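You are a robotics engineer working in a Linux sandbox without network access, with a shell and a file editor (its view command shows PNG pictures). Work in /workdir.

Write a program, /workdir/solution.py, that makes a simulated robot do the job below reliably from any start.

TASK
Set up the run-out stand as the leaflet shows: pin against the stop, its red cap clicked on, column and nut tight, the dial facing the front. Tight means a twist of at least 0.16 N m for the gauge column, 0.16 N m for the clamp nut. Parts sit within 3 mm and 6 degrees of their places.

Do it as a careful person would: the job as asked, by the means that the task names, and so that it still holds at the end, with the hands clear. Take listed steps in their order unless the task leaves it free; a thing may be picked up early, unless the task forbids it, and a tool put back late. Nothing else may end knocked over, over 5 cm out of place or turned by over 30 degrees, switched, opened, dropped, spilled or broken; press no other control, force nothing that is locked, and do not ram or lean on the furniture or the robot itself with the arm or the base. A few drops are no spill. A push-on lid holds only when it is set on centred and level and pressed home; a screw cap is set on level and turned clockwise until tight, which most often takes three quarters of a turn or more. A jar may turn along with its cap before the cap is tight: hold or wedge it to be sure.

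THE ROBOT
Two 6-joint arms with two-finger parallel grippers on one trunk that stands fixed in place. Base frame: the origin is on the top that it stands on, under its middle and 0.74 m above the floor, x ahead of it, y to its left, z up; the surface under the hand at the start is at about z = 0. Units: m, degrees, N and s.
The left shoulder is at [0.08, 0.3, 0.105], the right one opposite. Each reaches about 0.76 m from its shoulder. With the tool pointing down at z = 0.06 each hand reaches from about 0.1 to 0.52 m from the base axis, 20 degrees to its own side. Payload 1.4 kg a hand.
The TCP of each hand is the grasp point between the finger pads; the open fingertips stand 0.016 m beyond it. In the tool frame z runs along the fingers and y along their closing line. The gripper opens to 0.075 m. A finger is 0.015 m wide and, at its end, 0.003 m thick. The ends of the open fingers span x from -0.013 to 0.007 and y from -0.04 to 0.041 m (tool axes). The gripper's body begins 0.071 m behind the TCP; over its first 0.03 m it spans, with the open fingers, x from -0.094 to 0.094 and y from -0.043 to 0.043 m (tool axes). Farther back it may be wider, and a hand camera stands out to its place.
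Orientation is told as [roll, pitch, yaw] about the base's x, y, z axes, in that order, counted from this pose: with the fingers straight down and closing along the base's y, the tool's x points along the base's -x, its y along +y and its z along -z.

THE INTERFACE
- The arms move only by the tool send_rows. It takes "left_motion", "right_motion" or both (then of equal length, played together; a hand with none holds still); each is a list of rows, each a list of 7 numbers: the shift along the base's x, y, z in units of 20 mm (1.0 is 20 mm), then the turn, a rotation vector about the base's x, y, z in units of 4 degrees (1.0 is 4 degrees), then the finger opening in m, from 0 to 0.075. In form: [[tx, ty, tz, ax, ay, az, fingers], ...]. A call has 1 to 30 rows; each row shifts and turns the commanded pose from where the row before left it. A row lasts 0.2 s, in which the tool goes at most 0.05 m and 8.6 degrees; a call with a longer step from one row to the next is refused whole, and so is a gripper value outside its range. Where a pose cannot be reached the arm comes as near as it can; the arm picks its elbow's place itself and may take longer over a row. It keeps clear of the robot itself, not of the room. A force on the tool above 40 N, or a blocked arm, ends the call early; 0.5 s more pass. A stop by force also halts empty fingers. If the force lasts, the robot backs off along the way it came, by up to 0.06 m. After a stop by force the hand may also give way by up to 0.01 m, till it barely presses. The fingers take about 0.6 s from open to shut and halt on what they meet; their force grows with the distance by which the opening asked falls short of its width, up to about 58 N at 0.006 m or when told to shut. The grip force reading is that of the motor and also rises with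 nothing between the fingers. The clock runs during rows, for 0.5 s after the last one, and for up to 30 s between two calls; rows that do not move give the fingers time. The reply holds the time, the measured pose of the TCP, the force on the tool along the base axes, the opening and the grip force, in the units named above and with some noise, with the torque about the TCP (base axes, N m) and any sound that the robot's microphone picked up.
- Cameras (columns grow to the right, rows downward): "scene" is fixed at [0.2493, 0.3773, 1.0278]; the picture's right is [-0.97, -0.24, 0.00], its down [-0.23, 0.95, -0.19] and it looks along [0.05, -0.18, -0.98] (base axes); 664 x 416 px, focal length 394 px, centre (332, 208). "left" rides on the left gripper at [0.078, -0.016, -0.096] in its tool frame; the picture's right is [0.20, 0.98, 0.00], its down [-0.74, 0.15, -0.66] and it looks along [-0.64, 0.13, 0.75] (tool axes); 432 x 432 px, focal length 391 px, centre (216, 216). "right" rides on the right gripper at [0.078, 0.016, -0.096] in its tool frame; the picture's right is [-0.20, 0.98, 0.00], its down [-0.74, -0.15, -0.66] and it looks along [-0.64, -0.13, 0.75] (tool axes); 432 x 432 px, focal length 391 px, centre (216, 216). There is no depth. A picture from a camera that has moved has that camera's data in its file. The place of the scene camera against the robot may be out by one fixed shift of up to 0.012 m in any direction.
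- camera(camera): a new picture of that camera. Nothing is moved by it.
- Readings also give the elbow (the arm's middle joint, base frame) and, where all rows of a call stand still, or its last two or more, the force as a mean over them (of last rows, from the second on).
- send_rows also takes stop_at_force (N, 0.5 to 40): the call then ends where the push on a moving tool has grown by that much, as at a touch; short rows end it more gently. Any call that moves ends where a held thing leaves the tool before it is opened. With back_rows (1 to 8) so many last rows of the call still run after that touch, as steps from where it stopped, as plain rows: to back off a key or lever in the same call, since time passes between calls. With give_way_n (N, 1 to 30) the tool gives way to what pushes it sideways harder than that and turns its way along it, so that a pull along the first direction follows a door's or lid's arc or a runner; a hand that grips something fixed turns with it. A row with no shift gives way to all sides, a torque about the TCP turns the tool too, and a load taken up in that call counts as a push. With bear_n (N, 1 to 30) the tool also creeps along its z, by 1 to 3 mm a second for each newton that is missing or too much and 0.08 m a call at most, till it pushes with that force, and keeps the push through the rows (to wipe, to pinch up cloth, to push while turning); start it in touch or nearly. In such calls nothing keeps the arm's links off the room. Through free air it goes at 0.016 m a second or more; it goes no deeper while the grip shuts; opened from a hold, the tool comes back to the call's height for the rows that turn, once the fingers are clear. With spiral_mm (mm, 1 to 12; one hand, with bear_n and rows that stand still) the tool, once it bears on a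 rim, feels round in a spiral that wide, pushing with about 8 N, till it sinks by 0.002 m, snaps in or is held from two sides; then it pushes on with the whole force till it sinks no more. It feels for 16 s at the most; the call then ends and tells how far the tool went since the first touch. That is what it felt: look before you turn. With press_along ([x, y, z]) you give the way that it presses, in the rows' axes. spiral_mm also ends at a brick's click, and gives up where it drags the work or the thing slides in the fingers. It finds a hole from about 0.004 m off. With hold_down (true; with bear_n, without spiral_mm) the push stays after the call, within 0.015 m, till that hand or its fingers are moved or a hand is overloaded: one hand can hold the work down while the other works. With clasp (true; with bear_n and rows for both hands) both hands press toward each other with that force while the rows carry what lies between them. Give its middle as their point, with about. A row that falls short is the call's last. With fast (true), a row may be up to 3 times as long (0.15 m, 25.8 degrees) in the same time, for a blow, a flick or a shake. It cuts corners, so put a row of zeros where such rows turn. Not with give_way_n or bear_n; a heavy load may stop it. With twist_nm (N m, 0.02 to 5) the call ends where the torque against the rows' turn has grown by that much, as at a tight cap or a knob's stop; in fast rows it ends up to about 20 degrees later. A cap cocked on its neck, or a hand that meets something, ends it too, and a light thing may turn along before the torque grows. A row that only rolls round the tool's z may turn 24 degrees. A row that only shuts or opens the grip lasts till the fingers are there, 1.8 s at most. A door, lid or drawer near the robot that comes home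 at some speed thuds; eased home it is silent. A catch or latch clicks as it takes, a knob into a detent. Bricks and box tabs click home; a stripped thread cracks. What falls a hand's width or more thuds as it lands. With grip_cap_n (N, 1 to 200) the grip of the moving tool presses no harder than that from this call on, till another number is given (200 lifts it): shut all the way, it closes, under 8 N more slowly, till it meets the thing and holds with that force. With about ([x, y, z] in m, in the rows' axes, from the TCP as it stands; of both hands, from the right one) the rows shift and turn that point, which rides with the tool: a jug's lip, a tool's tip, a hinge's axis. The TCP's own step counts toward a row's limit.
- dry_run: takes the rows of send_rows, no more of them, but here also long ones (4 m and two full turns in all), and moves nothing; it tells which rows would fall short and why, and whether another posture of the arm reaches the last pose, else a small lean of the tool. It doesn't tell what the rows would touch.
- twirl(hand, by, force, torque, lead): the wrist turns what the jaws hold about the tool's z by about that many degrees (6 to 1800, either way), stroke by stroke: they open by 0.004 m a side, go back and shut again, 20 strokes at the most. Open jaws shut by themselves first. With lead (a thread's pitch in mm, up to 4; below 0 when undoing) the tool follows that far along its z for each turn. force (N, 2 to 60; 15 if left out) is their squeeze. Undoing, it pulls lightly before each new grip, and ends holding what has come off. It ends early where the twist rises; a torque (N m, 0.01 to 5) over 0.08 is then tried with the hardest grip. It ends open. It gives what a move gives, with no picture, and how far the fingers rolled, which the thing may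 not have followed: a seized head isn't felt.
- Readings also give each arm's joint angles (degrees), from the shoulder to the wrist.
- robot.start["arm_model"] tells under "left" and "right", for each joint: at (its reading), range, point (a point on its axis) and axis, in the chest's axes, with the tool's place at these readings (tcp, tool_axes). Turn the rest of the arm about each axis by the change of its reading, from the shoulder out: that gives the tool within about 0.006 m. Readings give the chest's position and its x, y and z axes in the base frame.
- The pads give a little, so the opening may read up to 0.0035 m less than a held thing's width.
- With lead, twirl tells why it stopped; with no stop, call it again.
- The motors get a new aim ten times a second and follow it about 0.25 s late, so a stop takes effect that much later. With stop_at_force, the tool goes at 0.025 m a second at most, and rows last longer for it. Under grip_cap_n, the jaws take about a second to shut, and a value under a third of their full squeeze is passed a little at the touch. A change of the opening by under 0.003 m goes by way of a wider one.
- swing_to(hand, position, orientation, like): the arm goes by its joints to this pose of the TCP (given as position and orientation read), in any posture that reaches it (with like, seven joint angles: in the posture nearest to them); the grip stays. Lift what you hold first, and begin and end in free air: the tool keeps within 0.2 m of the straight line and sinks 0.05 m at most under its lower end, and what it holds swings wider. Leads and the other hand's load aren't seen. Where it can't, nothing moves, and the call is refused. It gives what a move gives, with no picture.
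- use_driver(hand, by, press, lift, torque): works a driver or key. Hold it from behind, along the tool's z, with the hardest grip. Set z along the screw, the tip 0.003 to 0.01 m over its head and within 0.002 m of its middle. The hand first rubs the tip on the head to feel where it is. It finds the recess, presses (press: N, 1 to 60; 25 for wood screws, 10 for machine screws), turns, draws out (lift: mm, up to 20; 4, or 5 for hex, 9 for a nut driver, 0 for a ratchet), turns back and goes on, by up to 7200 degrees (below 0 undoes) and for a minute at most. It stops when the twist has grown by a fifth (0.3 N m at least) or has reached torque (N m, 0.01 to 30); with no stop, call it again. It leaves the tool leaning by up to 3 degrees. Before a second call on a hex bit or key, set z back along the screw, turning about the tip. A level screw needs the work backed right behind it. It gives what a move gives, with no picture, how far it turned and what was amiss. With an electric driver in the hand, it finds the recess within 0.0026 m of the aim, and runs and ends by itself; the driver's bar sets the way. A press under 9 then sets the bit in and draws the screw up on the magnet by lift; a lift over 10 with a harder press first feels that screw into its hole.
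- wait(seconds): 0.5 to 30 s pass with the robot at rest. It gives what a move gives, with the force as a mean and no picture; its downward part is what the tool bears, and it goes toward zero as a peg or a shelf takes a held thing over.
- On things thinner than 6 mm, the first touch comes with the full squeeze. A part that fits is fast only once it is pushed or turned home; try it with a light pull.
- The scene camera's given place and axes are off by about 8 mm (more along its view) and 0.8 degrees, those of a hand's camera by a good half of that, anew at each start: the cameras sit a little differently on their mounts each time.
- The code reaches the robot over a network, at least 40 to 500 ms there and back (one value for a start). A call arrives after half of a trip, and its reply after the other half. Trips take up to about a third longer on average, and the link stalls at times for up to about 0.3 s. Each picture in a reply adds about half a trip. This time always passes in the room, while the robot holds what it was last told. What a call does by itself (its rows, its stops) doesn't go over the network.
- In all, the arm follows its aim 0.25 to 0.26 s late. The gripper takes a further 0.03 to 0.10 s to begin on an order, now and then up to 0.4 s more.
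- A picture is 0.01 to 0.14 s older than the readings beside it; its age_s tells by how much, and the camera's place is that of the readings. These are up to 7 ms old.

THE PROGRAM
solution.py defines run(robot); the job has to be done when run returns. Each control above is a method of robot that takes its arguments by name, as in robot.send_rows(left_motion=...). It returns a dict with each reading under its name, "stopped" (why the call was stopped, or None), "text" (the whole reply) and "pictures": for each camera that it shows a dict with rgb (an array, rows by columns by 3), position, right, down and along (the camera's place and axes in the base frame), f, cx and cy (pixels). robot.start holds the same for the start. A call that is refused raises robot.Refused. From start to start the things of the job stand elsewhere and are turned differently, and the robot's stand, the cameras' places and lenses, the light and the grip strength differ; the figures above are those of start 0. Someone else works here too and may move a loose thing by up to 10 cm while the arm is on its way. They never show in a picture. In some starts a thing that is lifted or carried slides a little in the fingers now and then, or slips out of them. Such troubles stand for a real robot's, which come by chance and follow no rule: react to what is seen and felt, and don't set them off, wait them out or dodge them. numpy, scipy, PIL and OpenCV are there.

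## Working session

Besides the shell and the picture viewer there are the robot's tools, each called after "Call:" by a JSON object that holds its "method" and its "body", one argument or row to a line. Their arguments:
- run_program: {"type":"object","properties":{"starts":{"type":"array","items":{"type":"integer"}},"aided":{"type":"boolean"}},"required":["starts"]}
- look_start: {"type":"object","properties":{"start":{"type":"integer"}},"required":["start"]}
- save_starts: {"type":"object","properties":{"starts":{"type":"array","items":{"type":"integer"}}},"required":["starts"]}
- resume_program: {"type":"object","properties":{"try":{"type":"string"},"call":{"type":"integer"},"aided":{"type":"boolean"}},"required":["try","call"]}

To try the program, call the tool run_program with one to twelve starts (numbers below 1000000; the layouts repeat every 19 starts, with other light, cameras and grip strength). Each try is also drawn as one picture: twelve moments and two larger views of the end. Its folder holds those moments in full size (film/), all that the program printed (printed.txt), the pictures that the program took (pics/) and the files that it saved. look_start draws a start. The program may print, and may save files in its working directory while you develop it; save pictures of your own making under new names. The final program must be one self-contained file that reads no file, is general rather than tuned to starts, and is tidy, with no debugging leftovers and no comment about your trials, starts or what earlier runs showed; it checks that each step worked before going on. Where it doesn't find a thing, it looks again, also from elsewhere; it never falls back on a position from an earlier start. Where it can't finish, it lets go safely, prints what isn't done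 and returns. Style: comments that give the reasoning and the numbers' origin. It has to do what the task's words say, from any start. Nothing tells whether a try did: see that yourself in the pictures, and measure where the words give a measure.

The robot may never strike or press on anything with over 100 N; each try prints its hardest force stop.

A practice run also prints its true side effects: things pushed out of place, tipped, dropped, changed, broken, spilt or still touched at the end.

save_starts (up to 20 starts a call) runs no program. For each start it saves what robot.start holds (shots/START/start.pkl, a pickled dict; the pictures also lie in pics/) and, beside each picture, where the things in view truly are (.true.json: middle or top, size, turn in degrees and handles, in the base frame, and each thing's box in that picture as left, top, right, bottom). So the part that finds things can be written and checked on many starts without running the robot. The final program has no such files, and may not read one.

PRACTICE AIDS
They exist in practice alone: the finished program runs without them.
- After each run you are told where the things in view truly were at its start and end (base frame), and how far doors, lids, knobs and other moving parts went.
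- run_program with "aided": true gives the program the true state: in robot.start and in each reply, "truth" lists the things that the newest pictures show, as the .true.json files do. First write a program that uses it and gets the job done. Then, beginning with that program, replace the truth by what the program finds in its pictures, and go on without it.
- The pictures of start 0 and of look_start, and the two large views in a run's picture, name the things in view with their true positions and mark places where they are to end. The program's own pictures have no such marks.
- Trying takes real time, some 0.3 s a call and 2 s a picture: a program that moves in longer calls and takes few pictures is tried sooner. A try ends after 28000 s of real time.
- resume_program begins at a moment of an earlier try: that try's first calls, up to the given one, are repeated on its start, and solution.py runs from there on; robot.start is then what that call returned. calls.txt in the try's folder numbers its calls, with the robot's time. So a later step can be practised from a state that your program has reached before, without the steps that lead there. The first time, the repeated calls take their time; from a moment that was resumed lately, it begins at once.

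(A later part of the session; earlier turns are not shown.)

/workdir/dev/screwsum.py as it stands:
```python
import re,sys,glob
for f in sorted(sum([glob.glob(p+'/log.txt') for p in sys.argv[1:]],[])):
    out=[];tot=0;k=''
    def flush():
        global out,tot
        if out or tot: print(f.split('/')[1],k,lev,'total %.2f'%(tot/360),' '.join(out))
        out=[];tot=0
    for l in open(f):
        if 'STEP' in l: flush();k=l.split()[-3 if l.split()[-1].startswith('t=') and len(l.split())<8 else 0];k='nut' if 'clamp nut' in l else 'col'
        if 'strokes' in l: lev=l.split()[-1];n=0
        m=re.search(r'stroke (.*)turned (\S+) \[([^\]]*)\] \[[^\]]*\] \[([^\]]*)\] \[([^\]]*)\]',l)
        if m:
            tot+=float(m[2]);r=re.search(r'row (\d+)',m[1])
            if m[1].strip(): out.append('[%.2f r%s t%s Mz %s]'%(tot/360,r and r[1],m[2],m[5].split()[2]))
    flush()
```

Call:
{"method": "run_program", "body": {
  "starts": [62,63,65,66,67,69,70,71,72,73,74,76],
  "aided": true
}}

```text
start 62: the program ran to its end; ended at 1287 s after 875 calls; force stops 0; side effects: none; picture: runs/040_start62/film.png
truly, at the start (base frame, m): stand base middle [0.29, 0.202, 0.016], turned -147.0 degrees; vee block middle [0.287, 0.384, 0.02], turned -120.0 degrees; vee block middle [0.462, 0.384, 0.02], turned -15.0 degrees; end stop middle [0.528, 0.363, 0.031], turned -129.0 degrees; stepped test pin middle [0.522, 0.225, 0.083], turned -144.0 degrees; guide rod middle [0.566, 0.257, 0.065], turned -144.0 degrees; height sleeve middle [0.312, -0.07, 0.025], turned -104.0 degrees; gauge arm middle [0.09, 0.109, 0.008], turned 121.0 degrees; dial gauge middle [0.622, 0.298, 0.061], turned -132.0 degrees; gauge column middle [0.287, -0.019, 0.045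], turned -143.0 degrees; clamp nut middle [0.191, 0.064, 0.01], turned -167.0 degrees; marker pen middle [0.262, -0.346, 0.009], turned -165.0 degrees; gauge holder middle [0.572, 0.262, 0.023], turned -144.0 degrees; leaflet middle [0.58, 0.002, 0.133], turned -137.0 degrees
truly, at the end (base frame, m): stand base middle [0.29, 0.202, 0.016], turned -147.0 degrees; vee block middle [0.309, 0.255, 0.043], turned -147.0 degrees; vee block middle [0.234, 0.205, 0.043], turned 33.0 degrees; end stop middle [0.343, 0.276, 0.042], turned -147.0 degrees; stepped test pin middle [0.274, 0.231, 0.059], turned 123.0 degrees; guide rod middle [0.294, 0.195, 0.058], turned 152.0 degrees; height sleeve middle [0.314, 0.164, 0.065], turned -73.0 degrees; gauge arm middle [0.294, 0.196, 0.097], turned -147.0 degrees; dial gauge middle [0.271, 0.231, 0.12], turned -146.0 degrees; turning cap middle [0.214, 0.192, 0.059], turned 123.0 degrees; gauge column middle [0.314, 0.165, 0.068], turned -154.0 degrees; clamp nut middle [0.314, 0.165, 0.116], turned -177.0 degrees; marker pen middle [0.262, -0.346, 0.009], turned -165.0 degrees; worn wheel middle [-0.12, -0.474, 0.007], turned -135.0 degrees
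The stand is set up.

start 63: the program ran to its end; ended at 1703 s after 1020 calls; force stops 0; side effects: none; picture: runs/040_start63/film.png
truly, at the start (base frame, m): stand base middle [0.318, 0.183, 0.016], turned -135.0 degrees; vee block middle [0.358, 0.395, 0.02], turned -108.0 degrees; vee block middle [0.441, 0.372, 0.02], turned -24.0 degrees; end stop middle [0.433, 0.53, 0.031], turned -110.0 degrees; stepped test pin middle [0.486, 0.24, 0.083], turned -144.0 degrees; guide rod middle [0.53, 0.272, 0.065], turned -144.0 degrees; height sleeve middle [0.238, -0.017, 0.025], turned -151.0 degrees; gauge arm middle [0.059, 0.104, 0.008], turned 109.0 degrees; dial gauge middle [0.587, 0.313, 0.061], turned -132.0 degrees; turning cap middle [0.121, 0.0, 0.009], turned -148.0 degrees; gauge column middle [0.316, 0.017, 0.045], turned -161.0 degrees; clamp nut middle [0.137, 0.19, 0.01], turned -135.0 degrees; marker pen middle [0.262, -0.346, 0.009], turned -165.0 degrees; gauge holder middle [0.536, 0.276, 0.023], turned -144.0 degrees; leaflet middle [0.545, 0.007, 0.133], turned -126.0 degrees
truly, at the end (base frame, m): stand base middle [0.318, 0.183, 0.016], turned -135.0 degrees; vee block middle [0.325, 0.239, 0.043], turned -135.0 degrees; vee block middle [0.262, 0.175, 0.043], turned 45.0 degrees; end stop middle [0.353, 0.268, 0.042], turned -135.0 degrees; stepped test pin middle [0.295, 0.209, 0.059], turned 135.0 degrees; guide rod middle [0.323, 0.177, 0.058], turned 153.0 degrees; height sleeve middle [0.349, 0.152, 0.065], turned -118.0 degrees; gauge arm middle [0.322, 0.179, 0.097], turned -135.0 degrees; dial gauge middle [0.293, 0.208, 0.12], turned -136.0 degrees; turning cap middle [0.245, 0.158, 0.059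], turned 135.0 degrees; gauge column middle [0.349, 0.152, 0.068], turned -40.0 degrees; clamp nut middle [0.349, 0.152, 0.116], turned 170.0 degrees; marker pen middle [0.262, -0.346, 0.009], turned -165.0 degrees; worn wheel middle [-0.12, -0.474, 0.007], turned -135.0 degrees; gauge holder middle [0.536, 0.276, 0.023], turned -144.0 degrees; leaflet middle [0.545, 0.007, 0.133], turned -126.0 degrees
vee block: the part has slipped out of the fingers
The stand is set up.

start 65: the program ran to its end; ended at 1308 s after 970 calls; force stops 0; side effects: none; picture: runs/040_start65/film.png
truly, at the start (base frame, m): stand base middle [0.286, 0.224, 0.016], turned -164.0 degrees; vee block middle [0.346, 0.391, 0.02], turned -127.0 degrees; vee block middle [0.412, 0.459, 0.02], turned -57.0 degrees; end stop middle [0.51, 0.487, 0.031], turned -158.0 degrees; stepped test pin middle [0.483, 0.314, 0.083], turned -164.0 degrees; guide rod middle [0.535, 0.33, 0.065], turned -164.0 degrees; height sleeve middle [0.141, -0.058, 0.025], turned -101.0 degrees; gauge arm middle [0.075, 0.106, 0.008], turned 146.0 degrees; dial gauge middle [0.602, 0.349, 0.061], turned -152.0 degrees; turning cap middle [0.225, 0.009, 0.009], turned -154.0 degrees; gauge column middle [0.336, 0.059, 0.045], turned -111.0 degrees; clamp nut middle [0.178, 0.071, 0.01], turned -134.0 degrees; marker pen middle [0.262, -0.346, 0.009], turned -165.0 degrees; leaflet middle [0.55, 0.029, 0.133], turned -124.0 degrees
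truly, at the end (base frame, m): stand base middle [0.286, 0.224, 0.016], turned -164.0 degrees; vee block middle [0.32, 0.269, 0.043], turned -164.0 degrees; vee block middle [0.234, 0.244, 0.043], turned 16.0 degrees; end stop middle [0.359, 0.28, 0.042], turned -164.0 degrees; stepped test pin middle [0.279, 0.257, 0.059], turned -74.0 degrees; guide rod middle [0.288, 0.216, 0.058], turned 118.0 degrees; height sleeve middle [0.298, 0.181, 0.065], turned -56.0 degrees; gauge arm middle [0.288, 0.218, 0.097], turned -165.0 degrees; dial gauge middle [0.278, 0.257, 0.12], turned -164.0 degrees; turning cap middle [0.21, 0.238, 0.059], turned -74.0 degrees; gauge column middle [0.298, 0.181, 0.068], turned 10.0 degrees; clamp nut middle [0.298, 0.181, 0.116], turned -159.0 degrees; marker pen middle [0.262, -0.346, 0.009], turned -165.0 degrees; worn wheel middle [-0.12, -0.474, 0.007], turned -135.0 degrees; gauge holder middle [0.543, 0.332, 0.023], turned -164.0 degrees; leaflet middle [0.55, 0.029, 0.133], turned -124.0 degrees
dial gauge: the dial gauge does not go into its place
dial gauge: the dial gauge does not sit right
The stand is set up.

start 66: the program ran to its end; ended at 1337 s after 955 calls; force stops 0; side effects: none; picture: runs/040_start66/film.png
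truly, at the start (base frame, m): stand base middle [0.3, 0.216, 0.016], turned -126.0 degrees; vee block middle [0.23, 0.381, 0.02], turned -141.0 degrees; vee block middle [0.388, 0.418, 0.02], turned -69.0 degrees; end stop middle [0.426, 0.537, 0.031], turned -125.0 degrees; stepped test pin middle [0.492, 0.25, 0.083], turned -132.0 degrees; guide rod middle [0.528, 0.29, 0.065], turned -132.0 degrees; height sleeve middle [0.193, -0.042, 0.025], turned -126.0 degrees; gauge arm middle [0.084, 0.164, 0.008], turned 143.0 degrees; dial gauge middle [0.575, 0.342, 0.061], turned -120.0 degrees; turning cap middle [0.166, 0.017, 0.009], turned -125.0 degrees; gauge column middle [0.243, 0.037, 0.045], turned -155.0 degrees; clamp nut middle [0.149, 0.091, 0.01], turned -144.0 degrees; marker pen middle [0.262, -0.346, 0.009], turned -165.0 degrees; leaflet middle [0.497, 0.012, 0.133], turned -127.0 degrees
truly, at the end (base frame, m): stand base middle [0.3, 0.216, 0.016], turned -126.0 degrees; vee block middle [0.3, 0.272, 0.043], turned -126.0 degrees; vee block middle [0.247, 0.2, 0.043], turned -126.0 degrees; end stop middle [0.324, 0.304, 0.042], turned -126.0 degrees; stepped test pin middle [0.275, 0.238, 0.059], turned 144.0 degrees; guide rod middle [0.307, 0.211, 0.058], turned -157.0 degrees; height sleeve middle [0.336, 0.19, 0.065], turned -87.0 degrees; gauge arm middle [0.306, 0.212, 0.097], turned -127.0 degrees; dial gauge middle [0.274, 0.237, 0.12], turned -126.0 degrees; turning cap middle [0.232, 0.18, 0.059], turned 144.0 degrees; gauge column middle [0.336, 0.19, 0.068], turned -70.0 degrees; clamp nut middle [0.336, 0.19, 0.116], turned -145.0 degrees; marker pen middle [0.262, -0.346, 0.009], turned -165.0 degrees; worn wheel middle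 [-0.12, -0.474, 0.007], turned -135.0 degrees; leaflet middle [0.497, 0.012, 0.133], turned -127.0 degrees; gauge holder middle [0.533, 0.296, 0.023], turned -132.0 degrees
dial gauge: the dial gauge does not sit right
The stand is set up.

start 67: the program ran to its end; ended at 1784 s after 1073 calls; force stops 0; side effects: none; picture: runs/040_start67/film.png
truly, at the start (base frame, m): stand base middle [0.393, -0.176, 0.016], turned -67.0 degrees; vee block middle [0.178, -0.145, 0.02], turned -2.0 degrees; vee block middle [0.112, -0.169, 0.02], turned 55.0 degrees; end stop middle [0.145, 0.042, 0.031], turned -72.0 degrees; stepped test pin middle [0.298, -0.022, 0.083], turned -59.0 degrees; guide rod middle [0.27, 0.025, 0.065], turned -59.0 degrees; height sleeve middle [0.648, -0.25, 0.025], turned -26.0 degrees; gauge arm middle [0.371, -0.408, 0.008], turned -168.0 degrees; dial gauge middle [0.234, 0.085, 0.061], turned -47.0 degrees; turning cap middle [0.512, -0.423, 0.009], turned -17.0 degrees; gauge column middle [0.556, -0.277, 0.045], turned -29.0 degrees; clamp nut middle [0.454, -0.365, 0.01], turned -67.0 degrees; gauge holder middle [0.266, 0.032, 0.023], turned -59.0 degrees; leaflet middle [0.584, 0.016, 0.133], turned -42.0 degrees; insulating tape middle [0.057, 0.594, 0.01], turned -45.0 degrees
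truly, at the end (base frame, m): stand base middle [0.393, -0.176, 0.016], turned -67.0 degrees; vee block middle [0.344, -0.148, 0.043], turned 113.0 degrees; vee block middle [0.379, -0.231, 0.043], turned -67.0 degrees; stepped test pin middle [0.361, -0.188, 0.059], turned -157.0 degrees; guide rod middle [0.4, -0.173, 0.058], turned -117.0 degrees; height sleeve middle [0.434, -0.159, 0.065], turned 0.0 degrees; gauge arm middle [0.398, -0.174, 0.096], turned -67.0 degrees; dial gauge middle [0.36, -0.189, 0.12], turned -67.0 degrees; turning cap middle [0.389, -0.254, 0.059], turned -157.0 degrees; gauge column middle [0.433, -0.159, 0.068], turned 54.0 degrees; clamp nut middle [0.433, -0.159, 0.117], turned -170.0 degrees; gauge holder middle [0.266, 0.031, 0.023], turned -59.0 degrees; insulating tape middle [0.057, 0.594, 0.01], turned -45.0 degrees
dial gauge: the dial gauge does not sit right
dial gauge: the dial gauge does not sit right
The stand is set up.

start 69: the program ran to its end; ended at 1212 s after 879 calls; force stops 0; side effects: none; picture: runs/040_start69/film.png
truly, at the start (base frame, m): stand base middle [0.293, 0.118, 0.016], turned -130.0 degrees; vee block middle [0.398, 0.305, 0.02], turned -116.0 degrees; vee block middle [0.327, 0.379, 0.02], turned -32.0 degrees; end stop middle [0.391, 0.446, 0.031], turned -140.0 degrees; stepped test pin middle [0.525, 0.191, 0.083], turned -99.0 degrees; guide rod middle [0.533, 0.245, 0.065], turned -99.0 degrees; height sleeve middle [0.154, 0.024, 0.025], turned -132.0 degrees; gauge arm middle [0.108, 0.181, 0.008], turned 170.0 degrees; dial gauge middle [0.544, 0.314, 0.061], turned -87.0 degrees; turning cap middle [0.101, 0.006, 0.009], turned -125.0 degrees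; gauge column middle [0.331, -0.04, 0.045], turned -134.0 degrees; clamp nut middle [0.231, -0.06, 0.01], turned -162.0 degrees; gauge holder middle [0.535, 0.253, 0.023], turned -99.0 degrees; marker pen middle [0.262, -0.417, 0.009], turned -165.0 degrees; leaflet middle [0.575, 0.001, 0.133], turned -132.0 degrees
truly, at the end (base frame, m): stand base middle [0.293, 0.118, 0.016], turned -130.0 degrees; vee block middle [0.296, 0.174, 0.043], turned -130.0 degrees; vee block middle [0.238, 0.105, 0.043], turned -130.0 degrees; end stop middle [0.322, 0.205, 0.042], turned 140.0 degrees; stepped test pin middle [0.268, 0.141, 0.059], turned 140.0 degrees; guide rod middle [0.299, 0.112, 0.058], turned -139.0 degrees; height sleeve middle [0.326, 0.09, 0.065], turned -92.0 degrees; gauge arm middle [0.297, 0.114, 0.097], turned -130.0 degrees; dial gauge middle [0.267, 0.14, 0.12], turned -129.0 degrees; turning cap middle [0.222, 0.087, 0.059], turned 140.0 degrees; gauge column middle [0.326, 0.089, 0.068], turned -171.0 degrees; clamp nut middle [0.326, 0.089, 0.116], turned -152.0 degrees; marker pen middle [0.262, -0.417, 0.009], turned -165.0 degrees; worn wheel middle [-0.12, -0.544, 0.007], turned -135.0 degrees; gauge holder middle [0.535, 0.253, 0.023], turned -99.0 degrees
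gauge arm: the arm cannot bring the gauge arm to its place
gauge arm: the arm cannot bring the gauge arm to its place
The stand is set up.

start 70: the program ran to its end; ended at 1741 s after 963 calls; force stops 0; side effects: none; picture: runs/040_start70/film.png
truly, at the start (base frame, m): stand base middle [0.302, 0.18, 0.016], turned -126.0 degrees; vee block middle [0.365, 0.348, 0.02], turned -141.0 degrees; vee block middle [0.286, 0.393, 0.02], turned -17.0 degrees; end stop middle [0.451, 0.468, 0.031], turned -108.0 degrees; stepped test pin middle [0.437, 0.3, 0.083], turned -169.0 degrees; height sleeve middle [0.304, -0.001, 0.025], turned -110.0 degrees; gauge arm middle [0.115, 0.167, 0.008], turned 136.0 degrees; dial gauge middle [0.558, 0.324, 0.061], turned -157.0 degrees; turning cap middle [0.198, 0.064, 0.009], turned -150.0 degrees; gauge column middle [0.366, 0.063, 0.045], turned -138.0 degrees; clamp nut middle [0.132, 0.108, 0.01], turned -132.0 degrees; gauge holder middle [0.497, 0.312, 0.023], turned -169.0 degrees; marker pen middle [0.262, -0.346, 0.009], turned -165.0 degrees; leaflet middle [0.604, 0.055, 0.133], turned -134.0 degrees
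truly, at the end (base frame, m): stand base middle [0.302, 0.18, 0.016], turned -126.0 degrees; vee block middle [0.301, 0.236, 0.043], turned -126.0 degrees; vee block middle [0.248, 0.164, 0.043], turned 54.0 degrees; end stop middle [0.325, 0.268, 0.042], turned -126.0 degrees; stepped test pin middle [0.276, 0.201, 0.059], turned 144.0 degrees; guide rod middle [0.309, 0.175, 0.058], turned 132.0 degrees; height sleeve middle [0.338, 0.154, 0.065], turned -84.0 degrees; gauge arm middle [0.307, 0.176, 0.097], turned -126.0 degrees; dial gauge middle [0.275, 0.2, 0.12], turned -126.0 degrees; turning cap middle [0.234, 0.144, 0.059], turned 144.0 degrees; gauge column middle [0.338, 0.154, 0.068], turned -69.0 degrees; clamp nut middle [0.338, 0.154, 0.116], turned -149.0 degrees; marker pen middle [0.262, -0.346, 0.009], turned -165.0 degrees; gauge holder middle [0.497, 0.312, 0.023], turned -169.0 degrees; worn wheel middle [-0.12, -0.474, 0.007], turned -135.0 degrees
dial gauge: the dial gauge does not sit right
The stand is set up.

start 71: the program ran to its end; ended at 1803 s after 1262 calls; force stops 0; side effects: none; picture: runs/040_start71/film.png
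truly, at the start (base frame, m): stand base middle [0.358, -0.204, 0.016], turned -34.0 degrees; vee block middle [0.26, -0.072, 0.02], turned -40.0 degrees; vee block middle [0.168, -0.08, 0.02], turned 75.0 degrees; end stop middle [0.03, -0.104, 0.031], turned -36.0 degrees; stepped test pin middle [0.228, 0.005, 0.083], turned -51.0 degrees; guide rod middle [0.194, 0.047, 0.065], turned -51.0 degrees; height sleeve middle [0.579, -0.399, 0.025], turned -70.0 degrees; gauge arm middle [0.352, -0.438, 0.008], turned -138.0 degrees; dial gauge middle [0.15, 0.102, 0.061], turned -39.0 degrees; turning cap middle [0.411, -0.392, 0.009], turned -64.0 degrees; gauge column middle [0.537, -0.259, 0.045], turned -60.0 degrees; clamp nut middle [0.467, -0.351, 0.01], turned -52.0 degrees; gauge holder middle [0.189, 0.053, 0.023], turned -51.0 degrees; leaflet middle [0.632, -0.048, 0.133], turned -59.0 degrees
truly, at the end (base frame, m): stand base middle [0.358, -0.204, 0.016], turned -34.0 degrees; vee block middle [0.302, -0.207, 0.043], turned -34.0 degrees; vee block middle [0.377, -0.257, 0.043], turned -34.0 degrees; end stop middle [0.269, -0.184, 0.042], turned 146.0 degrees; stepped test pin middle [0.337, -0.23, 0.059], turned -124.0 degrees; gauge arm middle [0.362, -0.199, 0.097], turned -34.0 degrees; dial gauge middle [0.34, -0.232, 0.12], turned -34.0 degrees; turning cap middle [0.397, -0.27, 0.059], turned -124.0 degrees; clamp nut middle [0.383, -0.167, 0.116], turned -82.0 degrees; gauge holder middle [0.19, 0.054, 0.023], turned -50.0 degrees
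end stop: the part has slipped out of the fingers
red cap: the part has slipped out of the fingers
red cap: the red cap is not where it was
red cap: the cap does not click
red cap: the cap does not click
The stand is set up.

start 72: the program ran to its end; ended at 1352 s after 977 calls; force stops 0; side effects: none; picture: runs/040_start72/film.png
truly, at the start (base frame, m): stand base middle [0.365, -0.149, 0.016], turned -48.0 degrees; vee block middle [0.213, -0.229, 0.02], turned -9.0 degrees; vee block middle [0.163, -0.124, 0.02], turned 76.0 degrees; end stop middle [0.049, -0.094, 0.031], turned -35.0 degrees; stepped test pin middle [0.232, 0.002, 0.083], turned -45.0 degrees; guide rod middle [0.194, 0.04, 0.065], turned -45.0 degrees; height sleeve middle [0.63, -0.307, 0.025], turned -66.0 degrees; gauge arm middle [0.438, -0.457, 0.008], turned -172.0 degrees; dial gauge middle [0.144, 0.09, 0.061], turned -33.0 degrees; turning cap middle [0.411, -0.339, 0.009], turned -65.0 degrees; clamp nut middle [0.466, -0.309, 0.01], turned -33.0 degrees; gauge holder middle [0.188, 0.046, 0.023], turned -45.0 degrees; leaflet middle [0.547, -0.034, 0.133], turned -45.0 degrees
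truly, at the end (base frame, m): stand base middle [0.365, -0.149, 0.016], turned -48.0 degrees; vee block middle [0.31, -0.138, 0.043], turned -48.0 degrees; vee block middle [0.371, -0.204, 0.043], turned -48.0 degrees; end stop middle [0.283, -0.109, 0.042], turned -138.0 degrees; stepped test pin middle [0.339, -0.17, 0.059], turned -138.0 degrees; gauge arm middle [0.37, -0.144, 0.097], turned -48.0 degrees; dial gauge middle [0.34, -0.171, 0.12], turned -48.0 degrees; turning cap middle [0.387, -0.223, 0.059], turned -138.0 degrees; clamp nut middle [0.398, -0.119, 0.116], turned -95.0 degrees; gauge holder middle [0.188, 0.046, 0.023], turned -45.0 degrees; insulating tape middle [0.057, 0.594, 0.01], turned -45.0 degrees; leaflet middle [0.547, -0.034, 0.133], turned -45.0 degrees
end stop: the part has slipped out of the fingers
The stand is set up.

start 73: the program ran to its end; ended at 1285 s after 806 calls; force stops 0; side effects: none; picture: runs/040_start73/film.png
truly, at the start (base frame, m): stand base middle [0.286, 0.222, 0.016], turned -134.0 degrees; vee block middle [0.352, 0.374, 0.02], turned -126.0 degrees; vee block middle [0.435, 0.372, 0.02], turned -36.0 degrees; end stop middle [0.453, 0.544, 0.031], turned -116.0 degrees; stepped test pin middle [0.473, 0.279, 0.083], turned -150.0 degrees; guide rod middle [0.52, 0.306, 0.065], turned -150.0 degrees; height sleeve middle [0.117, -0.033, 0.025], turned -138.0 degrees; gauge arm middle [0.075, 0.14, 0.008], turned 140.0 degrees; dial gauge middle [0.581, 0.341, 0.061], turned -138.0 degrees; turning cap middle [0.145, 0.044, 0.009], turned -137.0 degrees; gauge column middle [0.299, -0.023, 0.045], turned -152.0 degrees; clamp nut middle [0.249, 0.019, 0.01], turned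 -138.0 degrees; gauge holder middle [0.527, 0.31, 0.023], turned -150.0 degrees; marker pen middle [0.262, -0.346, 0.009], turned -165.0 degrees; leaflet middle [0.552, 0.026, 0.133], turned -133.0 degrees
truly, at the end (base frame, m): stand base middle [0.286, 0.222, 0.016], turned -134.0 degrees; vee block middle [0.293, 0.278, 0.043], turned -134.0 degrees; vee block middle [0.231, 0.213, 0.043], turned -134.0 degrees; end stop middle [0.321, 0.307, 0.042], turned -134.0 degrees; stepped test pin middle [0.264, 0.247, 0.059], turned 136.0 degrees; guide rod middle [0.292, 0.217, 0.058], turned 168.0 degrees; height sleeve middle [0.318, 0.191, 0.065], turned -99.0 degrees; gauge arm middle [0.291, 0.218, 0.097], turned -135.0 degrees; dial gauge middle [0.263, 0.246, 0.12], turned -134.0 degrees; turning cap middle [0.214, 0.196, 0.059], turned -44.0 degrees; gauge column middle [0.318, 0.192, 0.068], turned -62.0 degrees; clamp nut middle [0.318, 0.192, 0.116], turned -148.0 degrees; marker pen middle [0.262, -0.346, 0.009], turned -165.0 degrees; worn wheel middle [-0.12, -0.474, 0.007], turned -135.0 degrees; gauge holder middle [0.527, 0.31, 0.023], turned -150.0 degrees
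The stand is set up.

start 74: the program ran to its end; ended at 1318 s after 840 calls; force stops 0; side effects: none; picture: runs/040_start74/film.png
truly, at the start (base frame, m): stand base middle [0.366, 0.15, 0.016], turned -131.0 degrees; vee block middle [0.455, 0.262, 0.02], turned -121.0 degrees; vee block middle [0.397, 0.388, 0.02], turned -76.0 degrees; end stop middle [0.56, 0.317, 0.031], turned -117.0 degrees; stepped test pin middle [0.564, 0.19, 0.083], turned -123.0 degrees; guide rod middle [0.594, 0.236, 0.065], turned -123.0 degrees; height sleeve middle [0.103, -0.017, 0.025], turned -125.0 degrees; gauge arm middle [0.146, 0.159, 0.008], turned 157.0 degrees; dial gauge middle [0.631, 0.294, 0.061], turned -111.0 degrees; turning cap middle [0.236, -0.061, 0.009], turned -99.0 degrees; gauge column middle [0.414, -0.009, 0.045], turned -127.0 degrees; clamp nut middle [0.309, -0.045, 0.01], turned -172.0 degrees; marker pen middle [0.297, -0.382, 0.009], turned -165.0 degrees; gauge holder middle [0.598, 0.242, 0.023], turned -123.0 degrees; leaflet middle [0.577, -0.038, 0.133], turned -134.0 degrees
truly, at the end (base frame, m): stand base middle [0.366, 0.15, 0.016], turned -131.0 degrees; vee block middle [0.371, 0.207, 0.043], turned -131.0 degrees; vee block middle [0.311, 0.139, 0.043], turned -132.0 degrees; end stop middle [0.397, 0.237, 0.042], turned -41.0 degrees; stepped test pin middle [0.343, 0.175, 0.059], turned 139.0 degrees; guide rod middle [0.373, 0.145, 0.058], turned -143.0 degrees; height sleeve middle [0.4, 0.121, 0.065], turned -49.0 degrees; gauge arm middle [0.371, 0.147, 0.097], turned -132.0 degrees; dial gauge middle [0.341, 0.173, 0.12], turned -131.0 degrees; turning cap middle [0.296, 0.121,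 0.059], turned 139.0 degrees; gauge column middle [0.399, 0.121, 0.068], turned -48.0 degrees; clamp nut middle [0.399, 0.121, 0.116], turned 178.0 degrees; marker pen middle [0.297, -0.382, 0.009], turned -165.0 degrees; worn wheel middle [-0.085, -0.509, 0.007], turned -135.0 degrees
The stand is set up.

start 76: the program ran to its end; ended at 1275 s after 853 calls; force stops 0; side effects: none; picture: runs/040_start76/film.png
truly, at the start (base frame, m): stand base middle [0.325, 0.173, 0.016], turned -108.0 degrees; vee block middle [0.261, 0.344, 0.02], turned -147.0 degrees; vee block middle [0.321, 0.44, 0.02], turned -16.0 degrees; end stop middle [0.414, 0.373, 0.031], turned -122.0 degrees; stepped test pin middle [0.549, 0.313, 0.083], turned -104.0 degrees; guide rod middle [0.562, 0.365, 0.065], turned -104.0 degrees; height sleeve middle [0.261, -0.055, 0.025], turned -171.0 degrees; gauge arm middle [0.106, 0.077, 0.008], turned 132.0 degrees; dial gauge middle [0.578, 0.433, 0.061], turned -92.0 degrees; turning cap middle [0.144, 0.002, 0.009], turned -136.0 degrees; gauge column middle [0.226, 0.0, 0.045], turned -128.0 degrees; clamp nut middle [0.182, 0.055, 0.01], turned -149.0 degrees; gauge holder middle [0.564, 0.373, 0.023], turned -104.0 degrees; marker pen middle [0.262, -0.346, 0.009], turned -165.0 degrees; leaflet middle [0.607, 0.029, 0.133], turned -135.0 degrees
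truly, at the end (base frame, m): stand base middle [0.325, 0.173, 0.016], turned -108.0 degrees; vee block middle [0.307, 0.227, 0.043], turned 72.0 degrees; vee block middle [0.279, 0.141, 0.043], turned -108.0 degrees; end stop middle [0.32, 0.265, 0.042], turned -108.0 degrees; stepped test pin middle [0.294, 0.186, 0.059], turned 162.0 degrees; guide rod middle [0.333, 0.171, 0.058], turned -120.0 degrees; gauge arm middle [0.331, 0.172, 0.097], turned -109.0 degrees; dial gauge middle [0.292, 0.185, 0.12], turned -108.0 degrees; turning cap middle [0.271, 0.118, 0.059], turned 162.0 degrees; clamp nut middle [0.367, 0.159, 0.116], turned 152.0 degrees; marker pen middle [0.262, -0.346, 0.009], turned -165.0 degrees; worn wheel middle [-0.12, -0.474, 0.007], turned -135.0 degrees
The stand is set up.
```

```bash
cd /workdir; grep -H END runs/040_*/log.txt | cut -c6-200; grep -H "on thread" runs/040_*/log.txt | cut -c6- | awk '{print $1,$(NF-5),$(NF-4),$(NF-3),$NF}' | tr '\n' ';'; echo; python dev/screwsum.py 'runs/040_*' | cut -c1-200
```

```text
040_start62/log.txt:[1952] END [] t=1286 vee 0.8, vee 0.7, stop 0.5, pin 0.5, cap 0.5, column 1.2, sleeve 1.0, rod 0.6, arm 0.9/0/2, nut 0.5, dial 1.0/1/3
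040_start63/log.txt:[2187] END [] t=1702 vee 1.3, vee 0.6, stop 1.9, pin 1.2, cap 0.5, column 1.3, sleeve 0.9, rod 1.0, arm 1.0/0/2, nut 0.7, dial 1.7/-1/2
040_start65/log.txt:[2020] END [] t=1308 vee 0.6, vee 0.7, stop 0.5, pin 0.2, cap 0.9, column 1.2, sleeve 0.7, rod 0.4, arm 0.6/-1/2, nut 0.4, dial 1.4/0/2
040_start66/log.txt:[1957] END [] t=1337 vee 0.7, vee 1.1, stop 1.2, pin 0.9, cap 0.4, column 1.1, sleeve 0.7, rod 0.1, arm 0.9/-1/2, nut 0.3, dial 1.8/0/0
040_start67/log.txt:[2369] END [] t=1783 vee 0.8, vee 1.0, stop 1.6, pin 1.0, cap 1.3, column 1.5, sleeve 0.8, rod 0.9, arm 1.9/0/4, nut 1.6, dial 2.0/0/2
040_start69/log.txt:[1700] END [] t=1212 vee 0.5, vee 0.5, stop 0.2, pin 0.8, cap 1.0, column 1.6, sleeve 1.4, rod 0.7, arm 1.1/0/2, nut 1.2, dial 0.5/1/1
040_start70/log.txt:[2234] END [] t=1739 vee 0.6, vee 1.0, stop 0.6, pin 0.6, cap 0.4, column 1.1, sleeve 0.7, rod 0.1, arm 0.6/0/2, nut 0.3, dial 0.4/0/1
040_start71/log.txt:[2322] END [] t=1803 vee 0.6, vee 0.5, stop 0.4, pin 0.7, cap 0.6, column 1.1, sleeve 0.7, rod 0.3, arm 0.8/0/2, nut 0.3, dial 0.9/0/0
040_start72/log.txt:[1873] END [] t=1352 vee 0.4, vee 1.2, stop 0.9, pin 0.5, cap 0.7, column 1.1, sleeve 0.7, rod 0.8, arm 0.9/0/2, nut 0.3, dial 0.6/0/0
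040_start73/log.txt:[1814] END [] t=1284 vee 0.5, vee 0.6, stop 0.5, pin 0.6, cap 0.5, column 1.4, sleeve 0.7, rod 0.9, arm 0.8/-1/2, nut 0.9, dial 1.4/0/1
040_start74/log.txt:[1809] END [] t=1317 vee 1.3, vee 1.1, stop 0.8, pin 1.6, cap 1.3, column 1.3, sleeve 0.8, rod 0.8, arm 1.4/-1/2, nut 0.7, dial 1.0/0/1
040_start76/log.txt:[1805] END [] t=1274 vee 0.9, vee 0.7, stop 0.8, pin 0.5, cap 0.9, column 1.2, sleeve 0.8, rod 0.6, arm 1.2/-1/2, nut 0.5, dial 1.9/0/1
040_start62/log.txt:[ True 1.5 [ -7.5];040_start62/log.txt:[1504] True 1.5 [ -5.2];040_start63/log.txt:[1184] thread True 1.5 -7.9];040_start63/log.txt:[1718] True 1.3 [ -2.9];040_start65/log.txt:[ True 1.2 [ -9.9];040_start65/log.txt:[1280] True 1.3 [ -4.7];040_start66/log.txt:[ True 0.8 [ -0.4];040_start66/log.txt:[1483] True 1.1 [ -5.4];040_start67/log.txt:[1039] True 1.3 [ -1.4];040_start67/log.txt:[1742] True 1.8 [ -2.3];040_start69/log.txt:[ True 1.5 [ -14.6];040_start69/log.txt:[1247] True 1.5 [ -8.5];040_start70/log.txt:[ True 1.4 [ -4.3];040_start71/log.txt:[1422] thread True 1.8 -7.9];040_start71/log.txt:[1822] True 1.6 [ -1.7];040_start72/log.txt:[ True 1.6 [ -12.4];040_start72/log.txt:[1468] True 1.8 [0.6 ];040_start73/log.txt:[ True 1.1 [ -10.3];040_start73/log.txt:[1396] True 1.3 [ -11.5];040_start74/log.txt:[ thread True 1.2 -5.4];040_start74/log.txt:[1337] 1.2 [ 1.6 ];040_start76/log.txt:[ True 1.3 [ -1.2];040_start76/log.txt:[1391] True 1.6 [ 0.5];
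040_start62 col 3.7 total 4.04 [4.00 r9 t55 Mz -0.21] [4.04 r4 t15 Mz -0.24]
040_start62 nut 5.2 total 5.26 [3.98 r10 t49 Mz 0.] [4.67 r9 t44 Mz -0.11] [5.25 r3 t9 Mz -0.31] [5.26 r3 t4 Mz -0.23]
040_start63 col 4.0 total 4.05 [3.98 r10 t59 Mz -0.22] [4.05 r5 t25 Mz -0.18]
040_start63 nut 5.4 total 5.25 [4.50 r8 t33 Mz -0.06] [5.24 r11 t64 Mz -0.14] [5.25 r3 t4 Mz -0.27]
040_start65 col 3.1 total 4.03 [3.98 r9 t54 Mz -0.3] [4.03 r4 t18 Mz -0.16]
040_start65 nut 3.6 total 5.26 [5.26 r19 t116 Mz -0.02] [5.26 r3 t2 Mz -0.2]
040_start66 col 5.5 total 4.06 [4.02 r10 t58 Mz -0.18] [4.06 r4 t17 Mz -0.17]
040_start66 nut 5.6 total 5.27 [3.94 r9 t48 Mz 0.01] [4.08 r9 t50 Mz -0.03] [4.21 r9 t46 Mz -0.05] [5.26 r27 t175 Mz -0.02] [5.27 r3 t3 Mz -0.29]
040_start67 col 4.1 total 4.00 [3.98 r9 t52 Mz -0.26] [4.00 r3 t8 Mz -0.23]
040_start67 nut 6.2 total 4.34 [4.26 r4 t14 Mz -0.13] [4.29 r4 t10 Mz -0.08] [4.34 r4 t17 Mz -0.17]
040_start69 col 3.7 total 4.00 [3.98 r9 t50 Mz -0.2] [4.00 r3 t9 Mz -0.19]
040_start69 nut 4.2 total 5.26 [3.42 r6 t19 Mz -0.02] [4.03 r5 t16 Mz -0.04] [4.10 r6 t25 Mz -0.05] [4.16 r6 t20 Mz -0.08] [4.20 r5 t17 Mz -0.01] [5.25 r27 t174 Mz -0.08] [5.26 r3 t3 Mz -0.34]
040_start70 col 4.4 total 3.99 [3.96 r9 t52 Mz -0.27] [3.99 r3 t10 Mz -0.25]
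040_start70 nut 4.9 total 5.30 [3.12 r6 t30 Mz -0.08] [3.21 r7 t32 Mz -0.12] [3.30 r7 t32 Mz -0.06] [3.80 r6 t31 Mz -0.11] [3.88 r6 t28 Mz -0.1] [3.96 r7 t30 Mz -0.13] [4.05 r7 t32 Mz -0.09] [4.13 r7 
040_start71 col 4.5 total 3.97 [3.96 r7 t37 Mz -0.32] [3.97 r3 t5 Mz -0.27]
040_start71 nut 5.3 total 5.26 [5.25 r20 t125 Mz 0.15] [5.25 r3 t1 Mz -0.05] [5.26 r3 t1 Mz -0.07] [5.26 r3 t2 Mz -0.27]
040_start72 col 4.4 total 4.02 [4.00 r9 t53 Mz -0.3] [4.02 r3 t9 Mz -0.31]
040_start72 nut 5.2 total 5.28 [3.17 r3 t7 Mz -0.08] [5.27 r23 t148 Mz 0.13] [5.28 r3 t2 Mz -0.12] [5.28 r3 t2 Mz -0.26]
040_start73 col 3.9 total 3.99 [3.97 r8 t47 Mz -0.18] [3.99 r3 t5 Mz -0.2]
040_start73 nut 5.5 total 5.26 [5.23 r16 t100 Mz -0.34] [5.26 r3 t10 Mz -0.14]
040_start74 col 3.4 total 4.03 [3.99 r9 t56 Mz -0.24] [4.03 r4 t14 Mz -0.25]
040_start74 nut 4.9 total 5.28 [5.26 r24 t153 Mz -0.3] [5.28 r3 t10 Mz -0.31]
040_start76 col 3.4 total 3.99 [3.96 r3 t12 Mz -0.24] [3.99 r3 t10 Mz -0.31]
040_start76 nut 5.0 total 5.26 [5.26 r24 t155 Mz 0.12] [5.26 r3 t1 Mz -0.14]
```

```bash
cd /workdir && for s in 65 66 67 70; do echo == $s; awk '/STEP 10/{f=1} f' runs/040_start$s/log.txt | grep -E "STEP|located (dial|gauge)|centre|insert|pick|STOP|set down" | cut -c1-190; done
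```

```text
== 65
[1602] STEP 10 dial gauge  t=998
[1608]   located gauge arm 2 [-1.24  0.19  1.32 -1.63 -0.44 -2.28] TRUE [-1.2  0.1 -0.5]/-2/2 [10.0, -159.0]
[1612]  pick dial gauge [ 0.  0. 75.] [180.  40.  -0.] [  0.  33.  56.  56. -18. -24.]
[1668]   insert dial gauge 0 short 4.2 False
[1722]   insert dial gauge 1 short 3.3 False
[1762]   insert dial gauge 2 short 6.1 False
[1807]   insert dial gauge 3 short 2.4 False
[1813] STEP 10 dial gauge the dial gauge does not go into its place t=1135
[1864]   insert dial gauge 0 short 0.8 False
[1868]      centre 0.00 off -3.8 True [ 2.43 -0.04  3.12 -0.27 -1.15  0.66] [0.1 0.7 4.4] TRUE [-2.2  0.4 -0.5]/-3/2
[1871]      centre 0.95 off -4.6 True [ 2.36  0.06  2.78 -0.09 -1.04  0.7 ] [0.  1.3 4.1] TRUE [-2.2  0.4 -0.5]/-3/2
[1876]      centre 1.95 off -4.4 True [ 2.31  0.36  2.11 -0.06 -0.89  0.42] [-0.2 -0.2  4.3] TRUE [-2.2  0.4 -0.5]/-3/3
[1880]      centre 2.95 off -4.3 True [ 2.48  0.31  1.52 -0.01 -0.67  0.38] [-1.   0.9  4.4] TRUE [-2.2  0.4 -0.5]/-3/3
[1884]      centre 3.95 off -3.6 True [ 1.92 -0.81  1.85  0.06 -0.75  0.07] [0.8 1.2 5.2] TRUE [-1.2  0.1 -0.5]/-3/3
[1888]      centre 4.85 off -3.9 True [ 1.56 -0.76  1.45  0.1  -0.58 -0.02] [0.  1.5 5. ] TRUE [-1.2  0.1 -0.5]/-2/3
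[1892]      centre 5.83 off -3.0 True [ 0.65 -0.54  0.99 -0.33 -0.38 -0.06] [1.2 0.3 4.2] TRUE [-1.2  0.1 -0.5]/-2/3
[1897]      centre 6.57 off -2.3 True [ 0.62 -0.66  0.56 -0.26 -0.23 -0.08] [0.3 0.1 5.2] TRUE [-1.2  0.1 -0.5]/-1/3
[1901]      centre 7.16 off -1.6 True [ 0.4  -0.56  0.62 -0.29 -0.17 -0.07] [0.4 0.4 3.6] TRUE [-0.3 -0.2 -0.5]/-1/3
[1905]      centre 7.57 off -1.0 True [-0.76 -0.75  0.47 -0.32 -0.17 -0.21] [1.1 0.8 4.9] TRUE [-0.3 -0.2 -0.5]/0/3
[1909]      centre 7.97 off -0.5 True [-1.04 -0.73  0.22 -0.32 -0.09 -0.26] [1.2 0.3 6. ] TRUE [-0.3 -0.2 -0.5]/0/3
[1924]   located dial gauge 2 [-1.22  0.38 -0.62 -0.07  1.37  3.17] TRUE [-0.2  0.5  0.3]/3/2 [10.0, -159.0]
[1924] STEP 10 dial gauge the dial gauge does not sit right t=1197
[1953]   located gauge arm 2 [-0.36  0.44 -0.76  1.    0.05  0.49] TRUE [-0.3 -0.2 -0.5]/-1/2 [10.0, -159.0]
[1956]  pick dial gauge [ 0.  0. 75.] [180.  30.  -0.] [-23. -27. 100.  85. -19. -39.]
[1965]      centre 0.00 off -2.6 True [ 1.22  0.62  0.4   0.16 -0.16  0.41] [-0.3  0.   0.7] TRUE [-1.2  0.1 -0.5]/-2/2
[1969]      centre 0.64 off -1.5 True [0.71 0.55 0.44 0.08 0.03 0.02] [1.2 0.4 0.4] TRUE [-1.2  0.1 -0.5]/-1/2
[1973]      centre 1.04 off -1.2 True [ 0.29 -0.16  0.13  0.05  0.02 -0.18] [1.6 0.6 1.4] TRUE [-0.3 -0.2 -0.5]/-1/2
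[1977]      centre 1.44 off -0.8 True [ 0.05  0.39 -0.02 -0.02  0.02 -0.02] [-1.3  0.9  4.4] TRUE [-0.3 -0.2 -0.5]/-1/2
[1981]      centre 1.84 off -0.8 True [-0.22  0.08 -0.25 -0.01 -0.01 -0.13] [ 0.9 -0.2  4.5] TRUE [-0.3 -0.2 -0.5]/-1/2
[1985]      centre 2.24 off -0.8 True [-0.22  0.08 -0.25 -0.02 -0.02 -0.13] [0.2 0.1 3.8] TRUE [-0.3 -0.2 -0.5]/-1/2
[1988]      centre 2.64 off -0.6 True [-0.62 -0.56  0.29  0.18 -0.1   0.06] [0.1 0.5 0.7] TRUE [-0.3 -0.2 -0.5]/0/2
[2002]   located dial gauge 2 [-0.53  0.31 -0.6   0.08 -1.32  0.4 ] TRUE [-1.4 -0.2  0.3]/0/2 [10.0, -159.0]
== 66
[1774] STEP 10 dial gauge  t=1156
[1780]   located gauge arm 2 [-4.06  0.25  1.39 -1.64 -0.51 -6.22] TRUE [-4.7 -0.  -0.6]/-8/2 [-69.0, -145.0]
[1784]  pick dial gauge [ 0.  -2.  72.5] [180.  40. -90.] [13. 31. 58. 61. 27. 38.]
[1835]   insert dial gauge 0 short -1.5 False
[1839]      centre 0.00 off -7.4 True [ 3.08  4.24 -0.05  0.94 -0.88  0.24] [0.  1.7 2.1] TRUE [-3.9  0.6 -0.6]/-6/2
[1844]      centre 1.00 off -5.0 True [ 1.52  2.39  0.03  0.53 -0.61  0.33] [1.2 1.7 1.4] TRUE [-2.5  0.3 -0.6]/-4/2
[1849]      centre 2.00 off -5.1 True [ 1.76  2.46  0.11  0.42 -0.29  0.38] [-2.1  3.1  0.8] TRUE [-2.5  0.3 -0.6]/-4/2
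[1853]      centre 3.00 off -0.3 True [-0.79 -0.04  0.24 -0.65  0.32  0.22] [-1.3  2.2  1.6] TRUE [-0.3  0.7 -0.6]/-1/2
[1871]   located dial gauge 2 [ 0.1   0.35 -0.82  1.36 -2.63  0.5 ] TRUE [-2.5 -0.3  0.2]/0/3 [-70.0, -145.0]
[1871] STEP 10 dial gauge the dial gauge does not sit right t=1231
[1901]   located gauge arm 2 [-0.57  0.19 -0.57  2.8  -0.05 -1.05] TRUE [-1.1  0.1 -0.6]/-2/2 [-70.0, -145.0]
[1904]  pick dial gauge [ 0.  -2.  72.5] [-180.   30.  -90.] [ -2. -27. 102.  83.  21.  31.]
[1912]      centre 0.00 off -0.7 True [ 0.4  -0.03 -0.04  0.29  0.09  0.  ] [-1.9  0.4  2.2] TRUE [-0.3  0.7 -0.6]/-1/2
[1915]      centre 0.40 off -0.8 True [ 0.18 -0.4  -0.02  0.2   0.13  0.01] [-0.3  2.3  3.3] TRUE [-0.3  0.7 -0.6]/-1/2
[1918]      centre 0.80 off -0.8 True [ 0.29  0.36 -0.34  0.13  0.07  0.17] [-0.7  0.8  3.2] TRUE [-0.3  0.7 -0.6]/-1/2
[1922]      centre 1.20 off -0.7 True [-0.29 -0.43 -0.26  0.07 -0.05 -0.01] [0.4 1.4 3.8] TRUE [-0.3  0.7 -0.6]/-1/2
[1935]   located dial gauge 2 [ 0.45  0.01 -0.77 -0.13 -1.32  0.48] TRUE [-1.7  0.3  0.2]/0/0 [-70.0, -145.0]
== 67
[2031] STEP 10 dial gauge  t=1448
[2036]   located gauge arm 2 [ -6.55   0.9    0.84  -0.37  -2.49 -11.23] TRUE [-7.1 -0.2 -0.5]/-11/4 [54.0, -170.0]
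[2040]  pick dial gauge [ 0.  -2.  72.5] [-180.   30.  -90.] [69. 12. 80. 62. 11. 24.]
[2100]   insert dial gauge 0 short 1.4 False
[2107]      centre 0.00 off -4.3 True [-2.42  1.95  0.9   0.7   0.18  0.07] [-0.8  0.3  3.3] TRUE [-1.7 -0.3 -1.5]/-4/4
[2113]      centre 1.00 off -1.6 True [-1.16 -0.94  0.72  0.16  0.16 -0.3 ] [-3.1  0.3  2.5] TRUE [-0.8 -0.7 -1.5]/-1/4
[2118]      centre 1.41 off 0.2 True [-0.82 -1.81  0.7  -0.19  0.05 -0.44] [-1.8  0.9  2.1] TRUE [ 0.1 -1.1 -1.5]/0/4
[2137]   located dial gauge 2 [ 1.06  0.87 -1.06  5.17 -0.01 -0.35] TRUE [ 1.4 -3.8 -0.8]/0/6 [54.0, -170.0]
[2137] STEP 10 dial gauge the dial gauge does not sit right t=1548
[2165]   located gauge arm 2 [ 0.35  0.45 -1.89  4.08  1.09  0.6 ] TRUE [ 0.5 -0.2 -1.5]/1/4 [54.0, -170.0]
[2169]  pick dial gauge [ 0.  -2.  72.5] [-180.   30.  -90.] [ 18. -18.  98.  66.  -5.  -3.]
[2182]      centre 0.00 off 0.8 True [-1.73 -0.89  1.38 -0.22  0.25 -0.18] [-4.6 -1.8  5.5] TRUE [ 0.5 -0.2 -1.5]/0/3
[2190]      centre -0.40 off 0.5 True [-1.96 -0.86  1.06 -0.24  0.11 -0.11] [-3.6 -1.4 10.3] TRUE [ 0.5 -0.2 -1.5]/0/3
[2212]   located dial gauge 2 [ 0.3   0.77 -0.82  5.02 -0.59  0.19] TRUE [-0.4 -3.1 -0.8]/0/6 [54.0, -170.0]
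[2212] STEP 10 dial gauge the dial gauge does not sit right t=1633
[2244]   located gauge arm 2 [-0.17  0.4  -1.74  3.86  1.13 -0.06] TRUE [ 0.1 -1.1 -1.5]/0/4 [54.0, -170.0]
[2248]  pick dial gauge [ 0.  -2.  72.5] [-180.   30.  -90.] [ 19. -17.  98.  66.  -4.  -3.]
[2260]      centre 0.00 off -1.2 True [-1.34  0.91  0.96 -0.08 -0.09  0.03] [-4.  -1.3  1.8] TRUE [-0.8 -0.7 -1.5]/-1/3
[2265]      centre 0.40 off -1.6 True [-1.15  0.69  0.98  0.03  0.17  0.03] [-2.2 -0.3  2.8] TRUE [-0.8 -0.7 -1.5]/-1/3
[2269]      centre 0.80 off -1.6 True [-0.86  0.1   0.81  0.05  0.21 -0.02] [-4.2 -1.1  2.9] TRUE [-0.8 -0.7 -1.5]/-1/3
[2275]      centre 1.20 off -1.6 True [-0.53 -0.09  0.54  0.02  0.09 -0.1 ] [-4.8 -0.2  5.4] TRUE [-0.8 -0.7 -0.5]/-1/3
[2280]      centre 1.60 off -1.6 True [-1.28  0.6   0.59 -0.06  0.05  0.07] [-1.8 -0.4  5.3] TRUE [-0.8 -0.7 -0.5]/-1/3
[2284]      centre 2.00 off -1.5 True [-0.73 -0.23  0.74 -0.1   0.07 -0.08] [-3.6 -1.1  5.8] TRUE [-0.8 -0.7 -0.5]/-1/3
[2289]      centre 2.40 off -1.4 True [-0.52 -0.79  0.68 -0.09  0.1  -0.16] [-5.1  1.2  4.3] TRUE [-0.8 -0.7 -0.5]/-1/3
[2294]      centre 2.80 off -1.3 True [-0.85 -0.28  0.82 -0.09  0.08 -0.06] [-2.4 -0.1  6.5] TRUE [-0.4  0.2 -0.5]/-1/3
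[2298]      centre 3.20 off -1.1 True [-0.39 -1.05  0.27 -0.12  0.1  -0.23] [-3.9 -0.4  5.8] TRUE [-0.4  0.2 -0.5]/-1/3
[2303]      centre 3.60 off -1.1 True [-0.6  -0.59  0.43 -0.19  0.06 -0.12] [-2.4 -0.2  5.2] TRUE [-0.4  0.2 -0.5]/-1/3
[2309]      centre 4.00 off -0.9 True [-0.26 -1.29  0.28 -0.23  0.07 -0.26] [-4.  -1.   4.4] TRUE [-0.4  0.2 -0.5]/-1/3
[2314]      centre 4.40 off -0.8 True [-0.16 -1.45  0.25 -0.26  0.08 -0.27] [-3.9 -0.6  4.6] TRUE [-0.4  0.2 -0.5]/-1/2
[2320]      centre 4.80 off -0.7 True [-0.41 -1.57  0.67 -0.22 -0.12 -0.24] [-2.   0.3  7.9] TRUE [ 0.5 -0.2 -0.5]/0/2
[2326]      centre 5.20 off -0.6 True [-0.27 -1.65  0.64 -0.27 -0.16 -0.27] [-2.3  0.8  7.5] TRUE [ 0.5 -0.2 -0.5]/0/2
[2344]   located dial gauge 2 [-0.48  0.09 -0.72  1.29 -0.68  0.43] TRUE [-0.9 -1.8  0.3]/0/2 [54.0, -170.0]
== 70
[2000] STEP 10 dial gauge  t=1476
[2007]   located gauge arm 2 [-4.52  0.43  1.11 -1.72 -0.71 -7.37] TRUE [-4.7 -0.  -0.6]/-8/2 [-69.0, -149.0]
[2011]  pick dial gauge [ 0.  -2.  72.5] [180.  50. -90.] [17. 46. 37. 91. 48. 82.]
[2087]   insert dial gauge 0 short 1.2 False
[2093]      centre 0.00 off -6.5 True [ 2.33  3.11  2.22  0.66 -0.85  0.72] [-1.8  4.   3.9] TRUE [-3.3 -0.2 -0.6]/-5/2
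[2100]      centre 1.00 off -5.0 True [ 1.62  2.13  1.42  0.52 -0.72  0.63] [-4.6  3.7  5.2] TRUE [-2.5  0.3 -0.6]/-4/2
[2107]      centre 2.00 off -3.2 True [ 0.82  1.09  1.17  0.26 -0.45  0.34] [-4.2  3.8  3.9] TRUE [-1.1  0.1 -0.6]/-3/2
[2114]      centre 2.80 off -0.9 True [-0.49 -0.9   0.7  -0.01 -0.11 -0.02] [-3.7  5.9  4.1] TRUE [-1.1  0.1 -0.6]/-1/2
[2120]      centre 3.20 off 0.5 True [-1.3  -1.81  0.21 -0.52  0.14 -0.31] [-2.8  3.4  4.2] TRUE [ 0.3 -0.1 -0.6]/1/2
[2138]   located dial gauge 2 [ 1.29  0.36 -0.31  3.33 -0.29  0.48] TRUE [ 0.9 -1.5 -0.8]/1/4 [-69.0, -149.0]
[2138] STEP 10 dial gauge the dial gauge does not sit right t=1598
[2171]   located gauge arm 2 [ 0.06  0.42 -0.66  2.38  0.21 -0.  ] TRUE [ 0.3 -0.1 -0.6]/0/2 [-69.0, -149.0]
[2175]  pick dial gauge [ 0.  -2.  72.5] [-180.   30.  -90.] [-19. -31. 105.  76.   8.  16.]
[2189]      centre 0.00 off 0.6 True [-2.22  0.31  0.81 -0.04  0.43 -0.02] [-2.2  1.6  4.7] TRUE [ 0.3 -0.1 -0.6]/0/2
[2210]   located dial gauge 2 [ 1.05 -0.3  -0.3  -0.25 -0.67  0.26] TRUE [-0.3  0.1  0.2]/0/1 [-69.0, -149.0]
```

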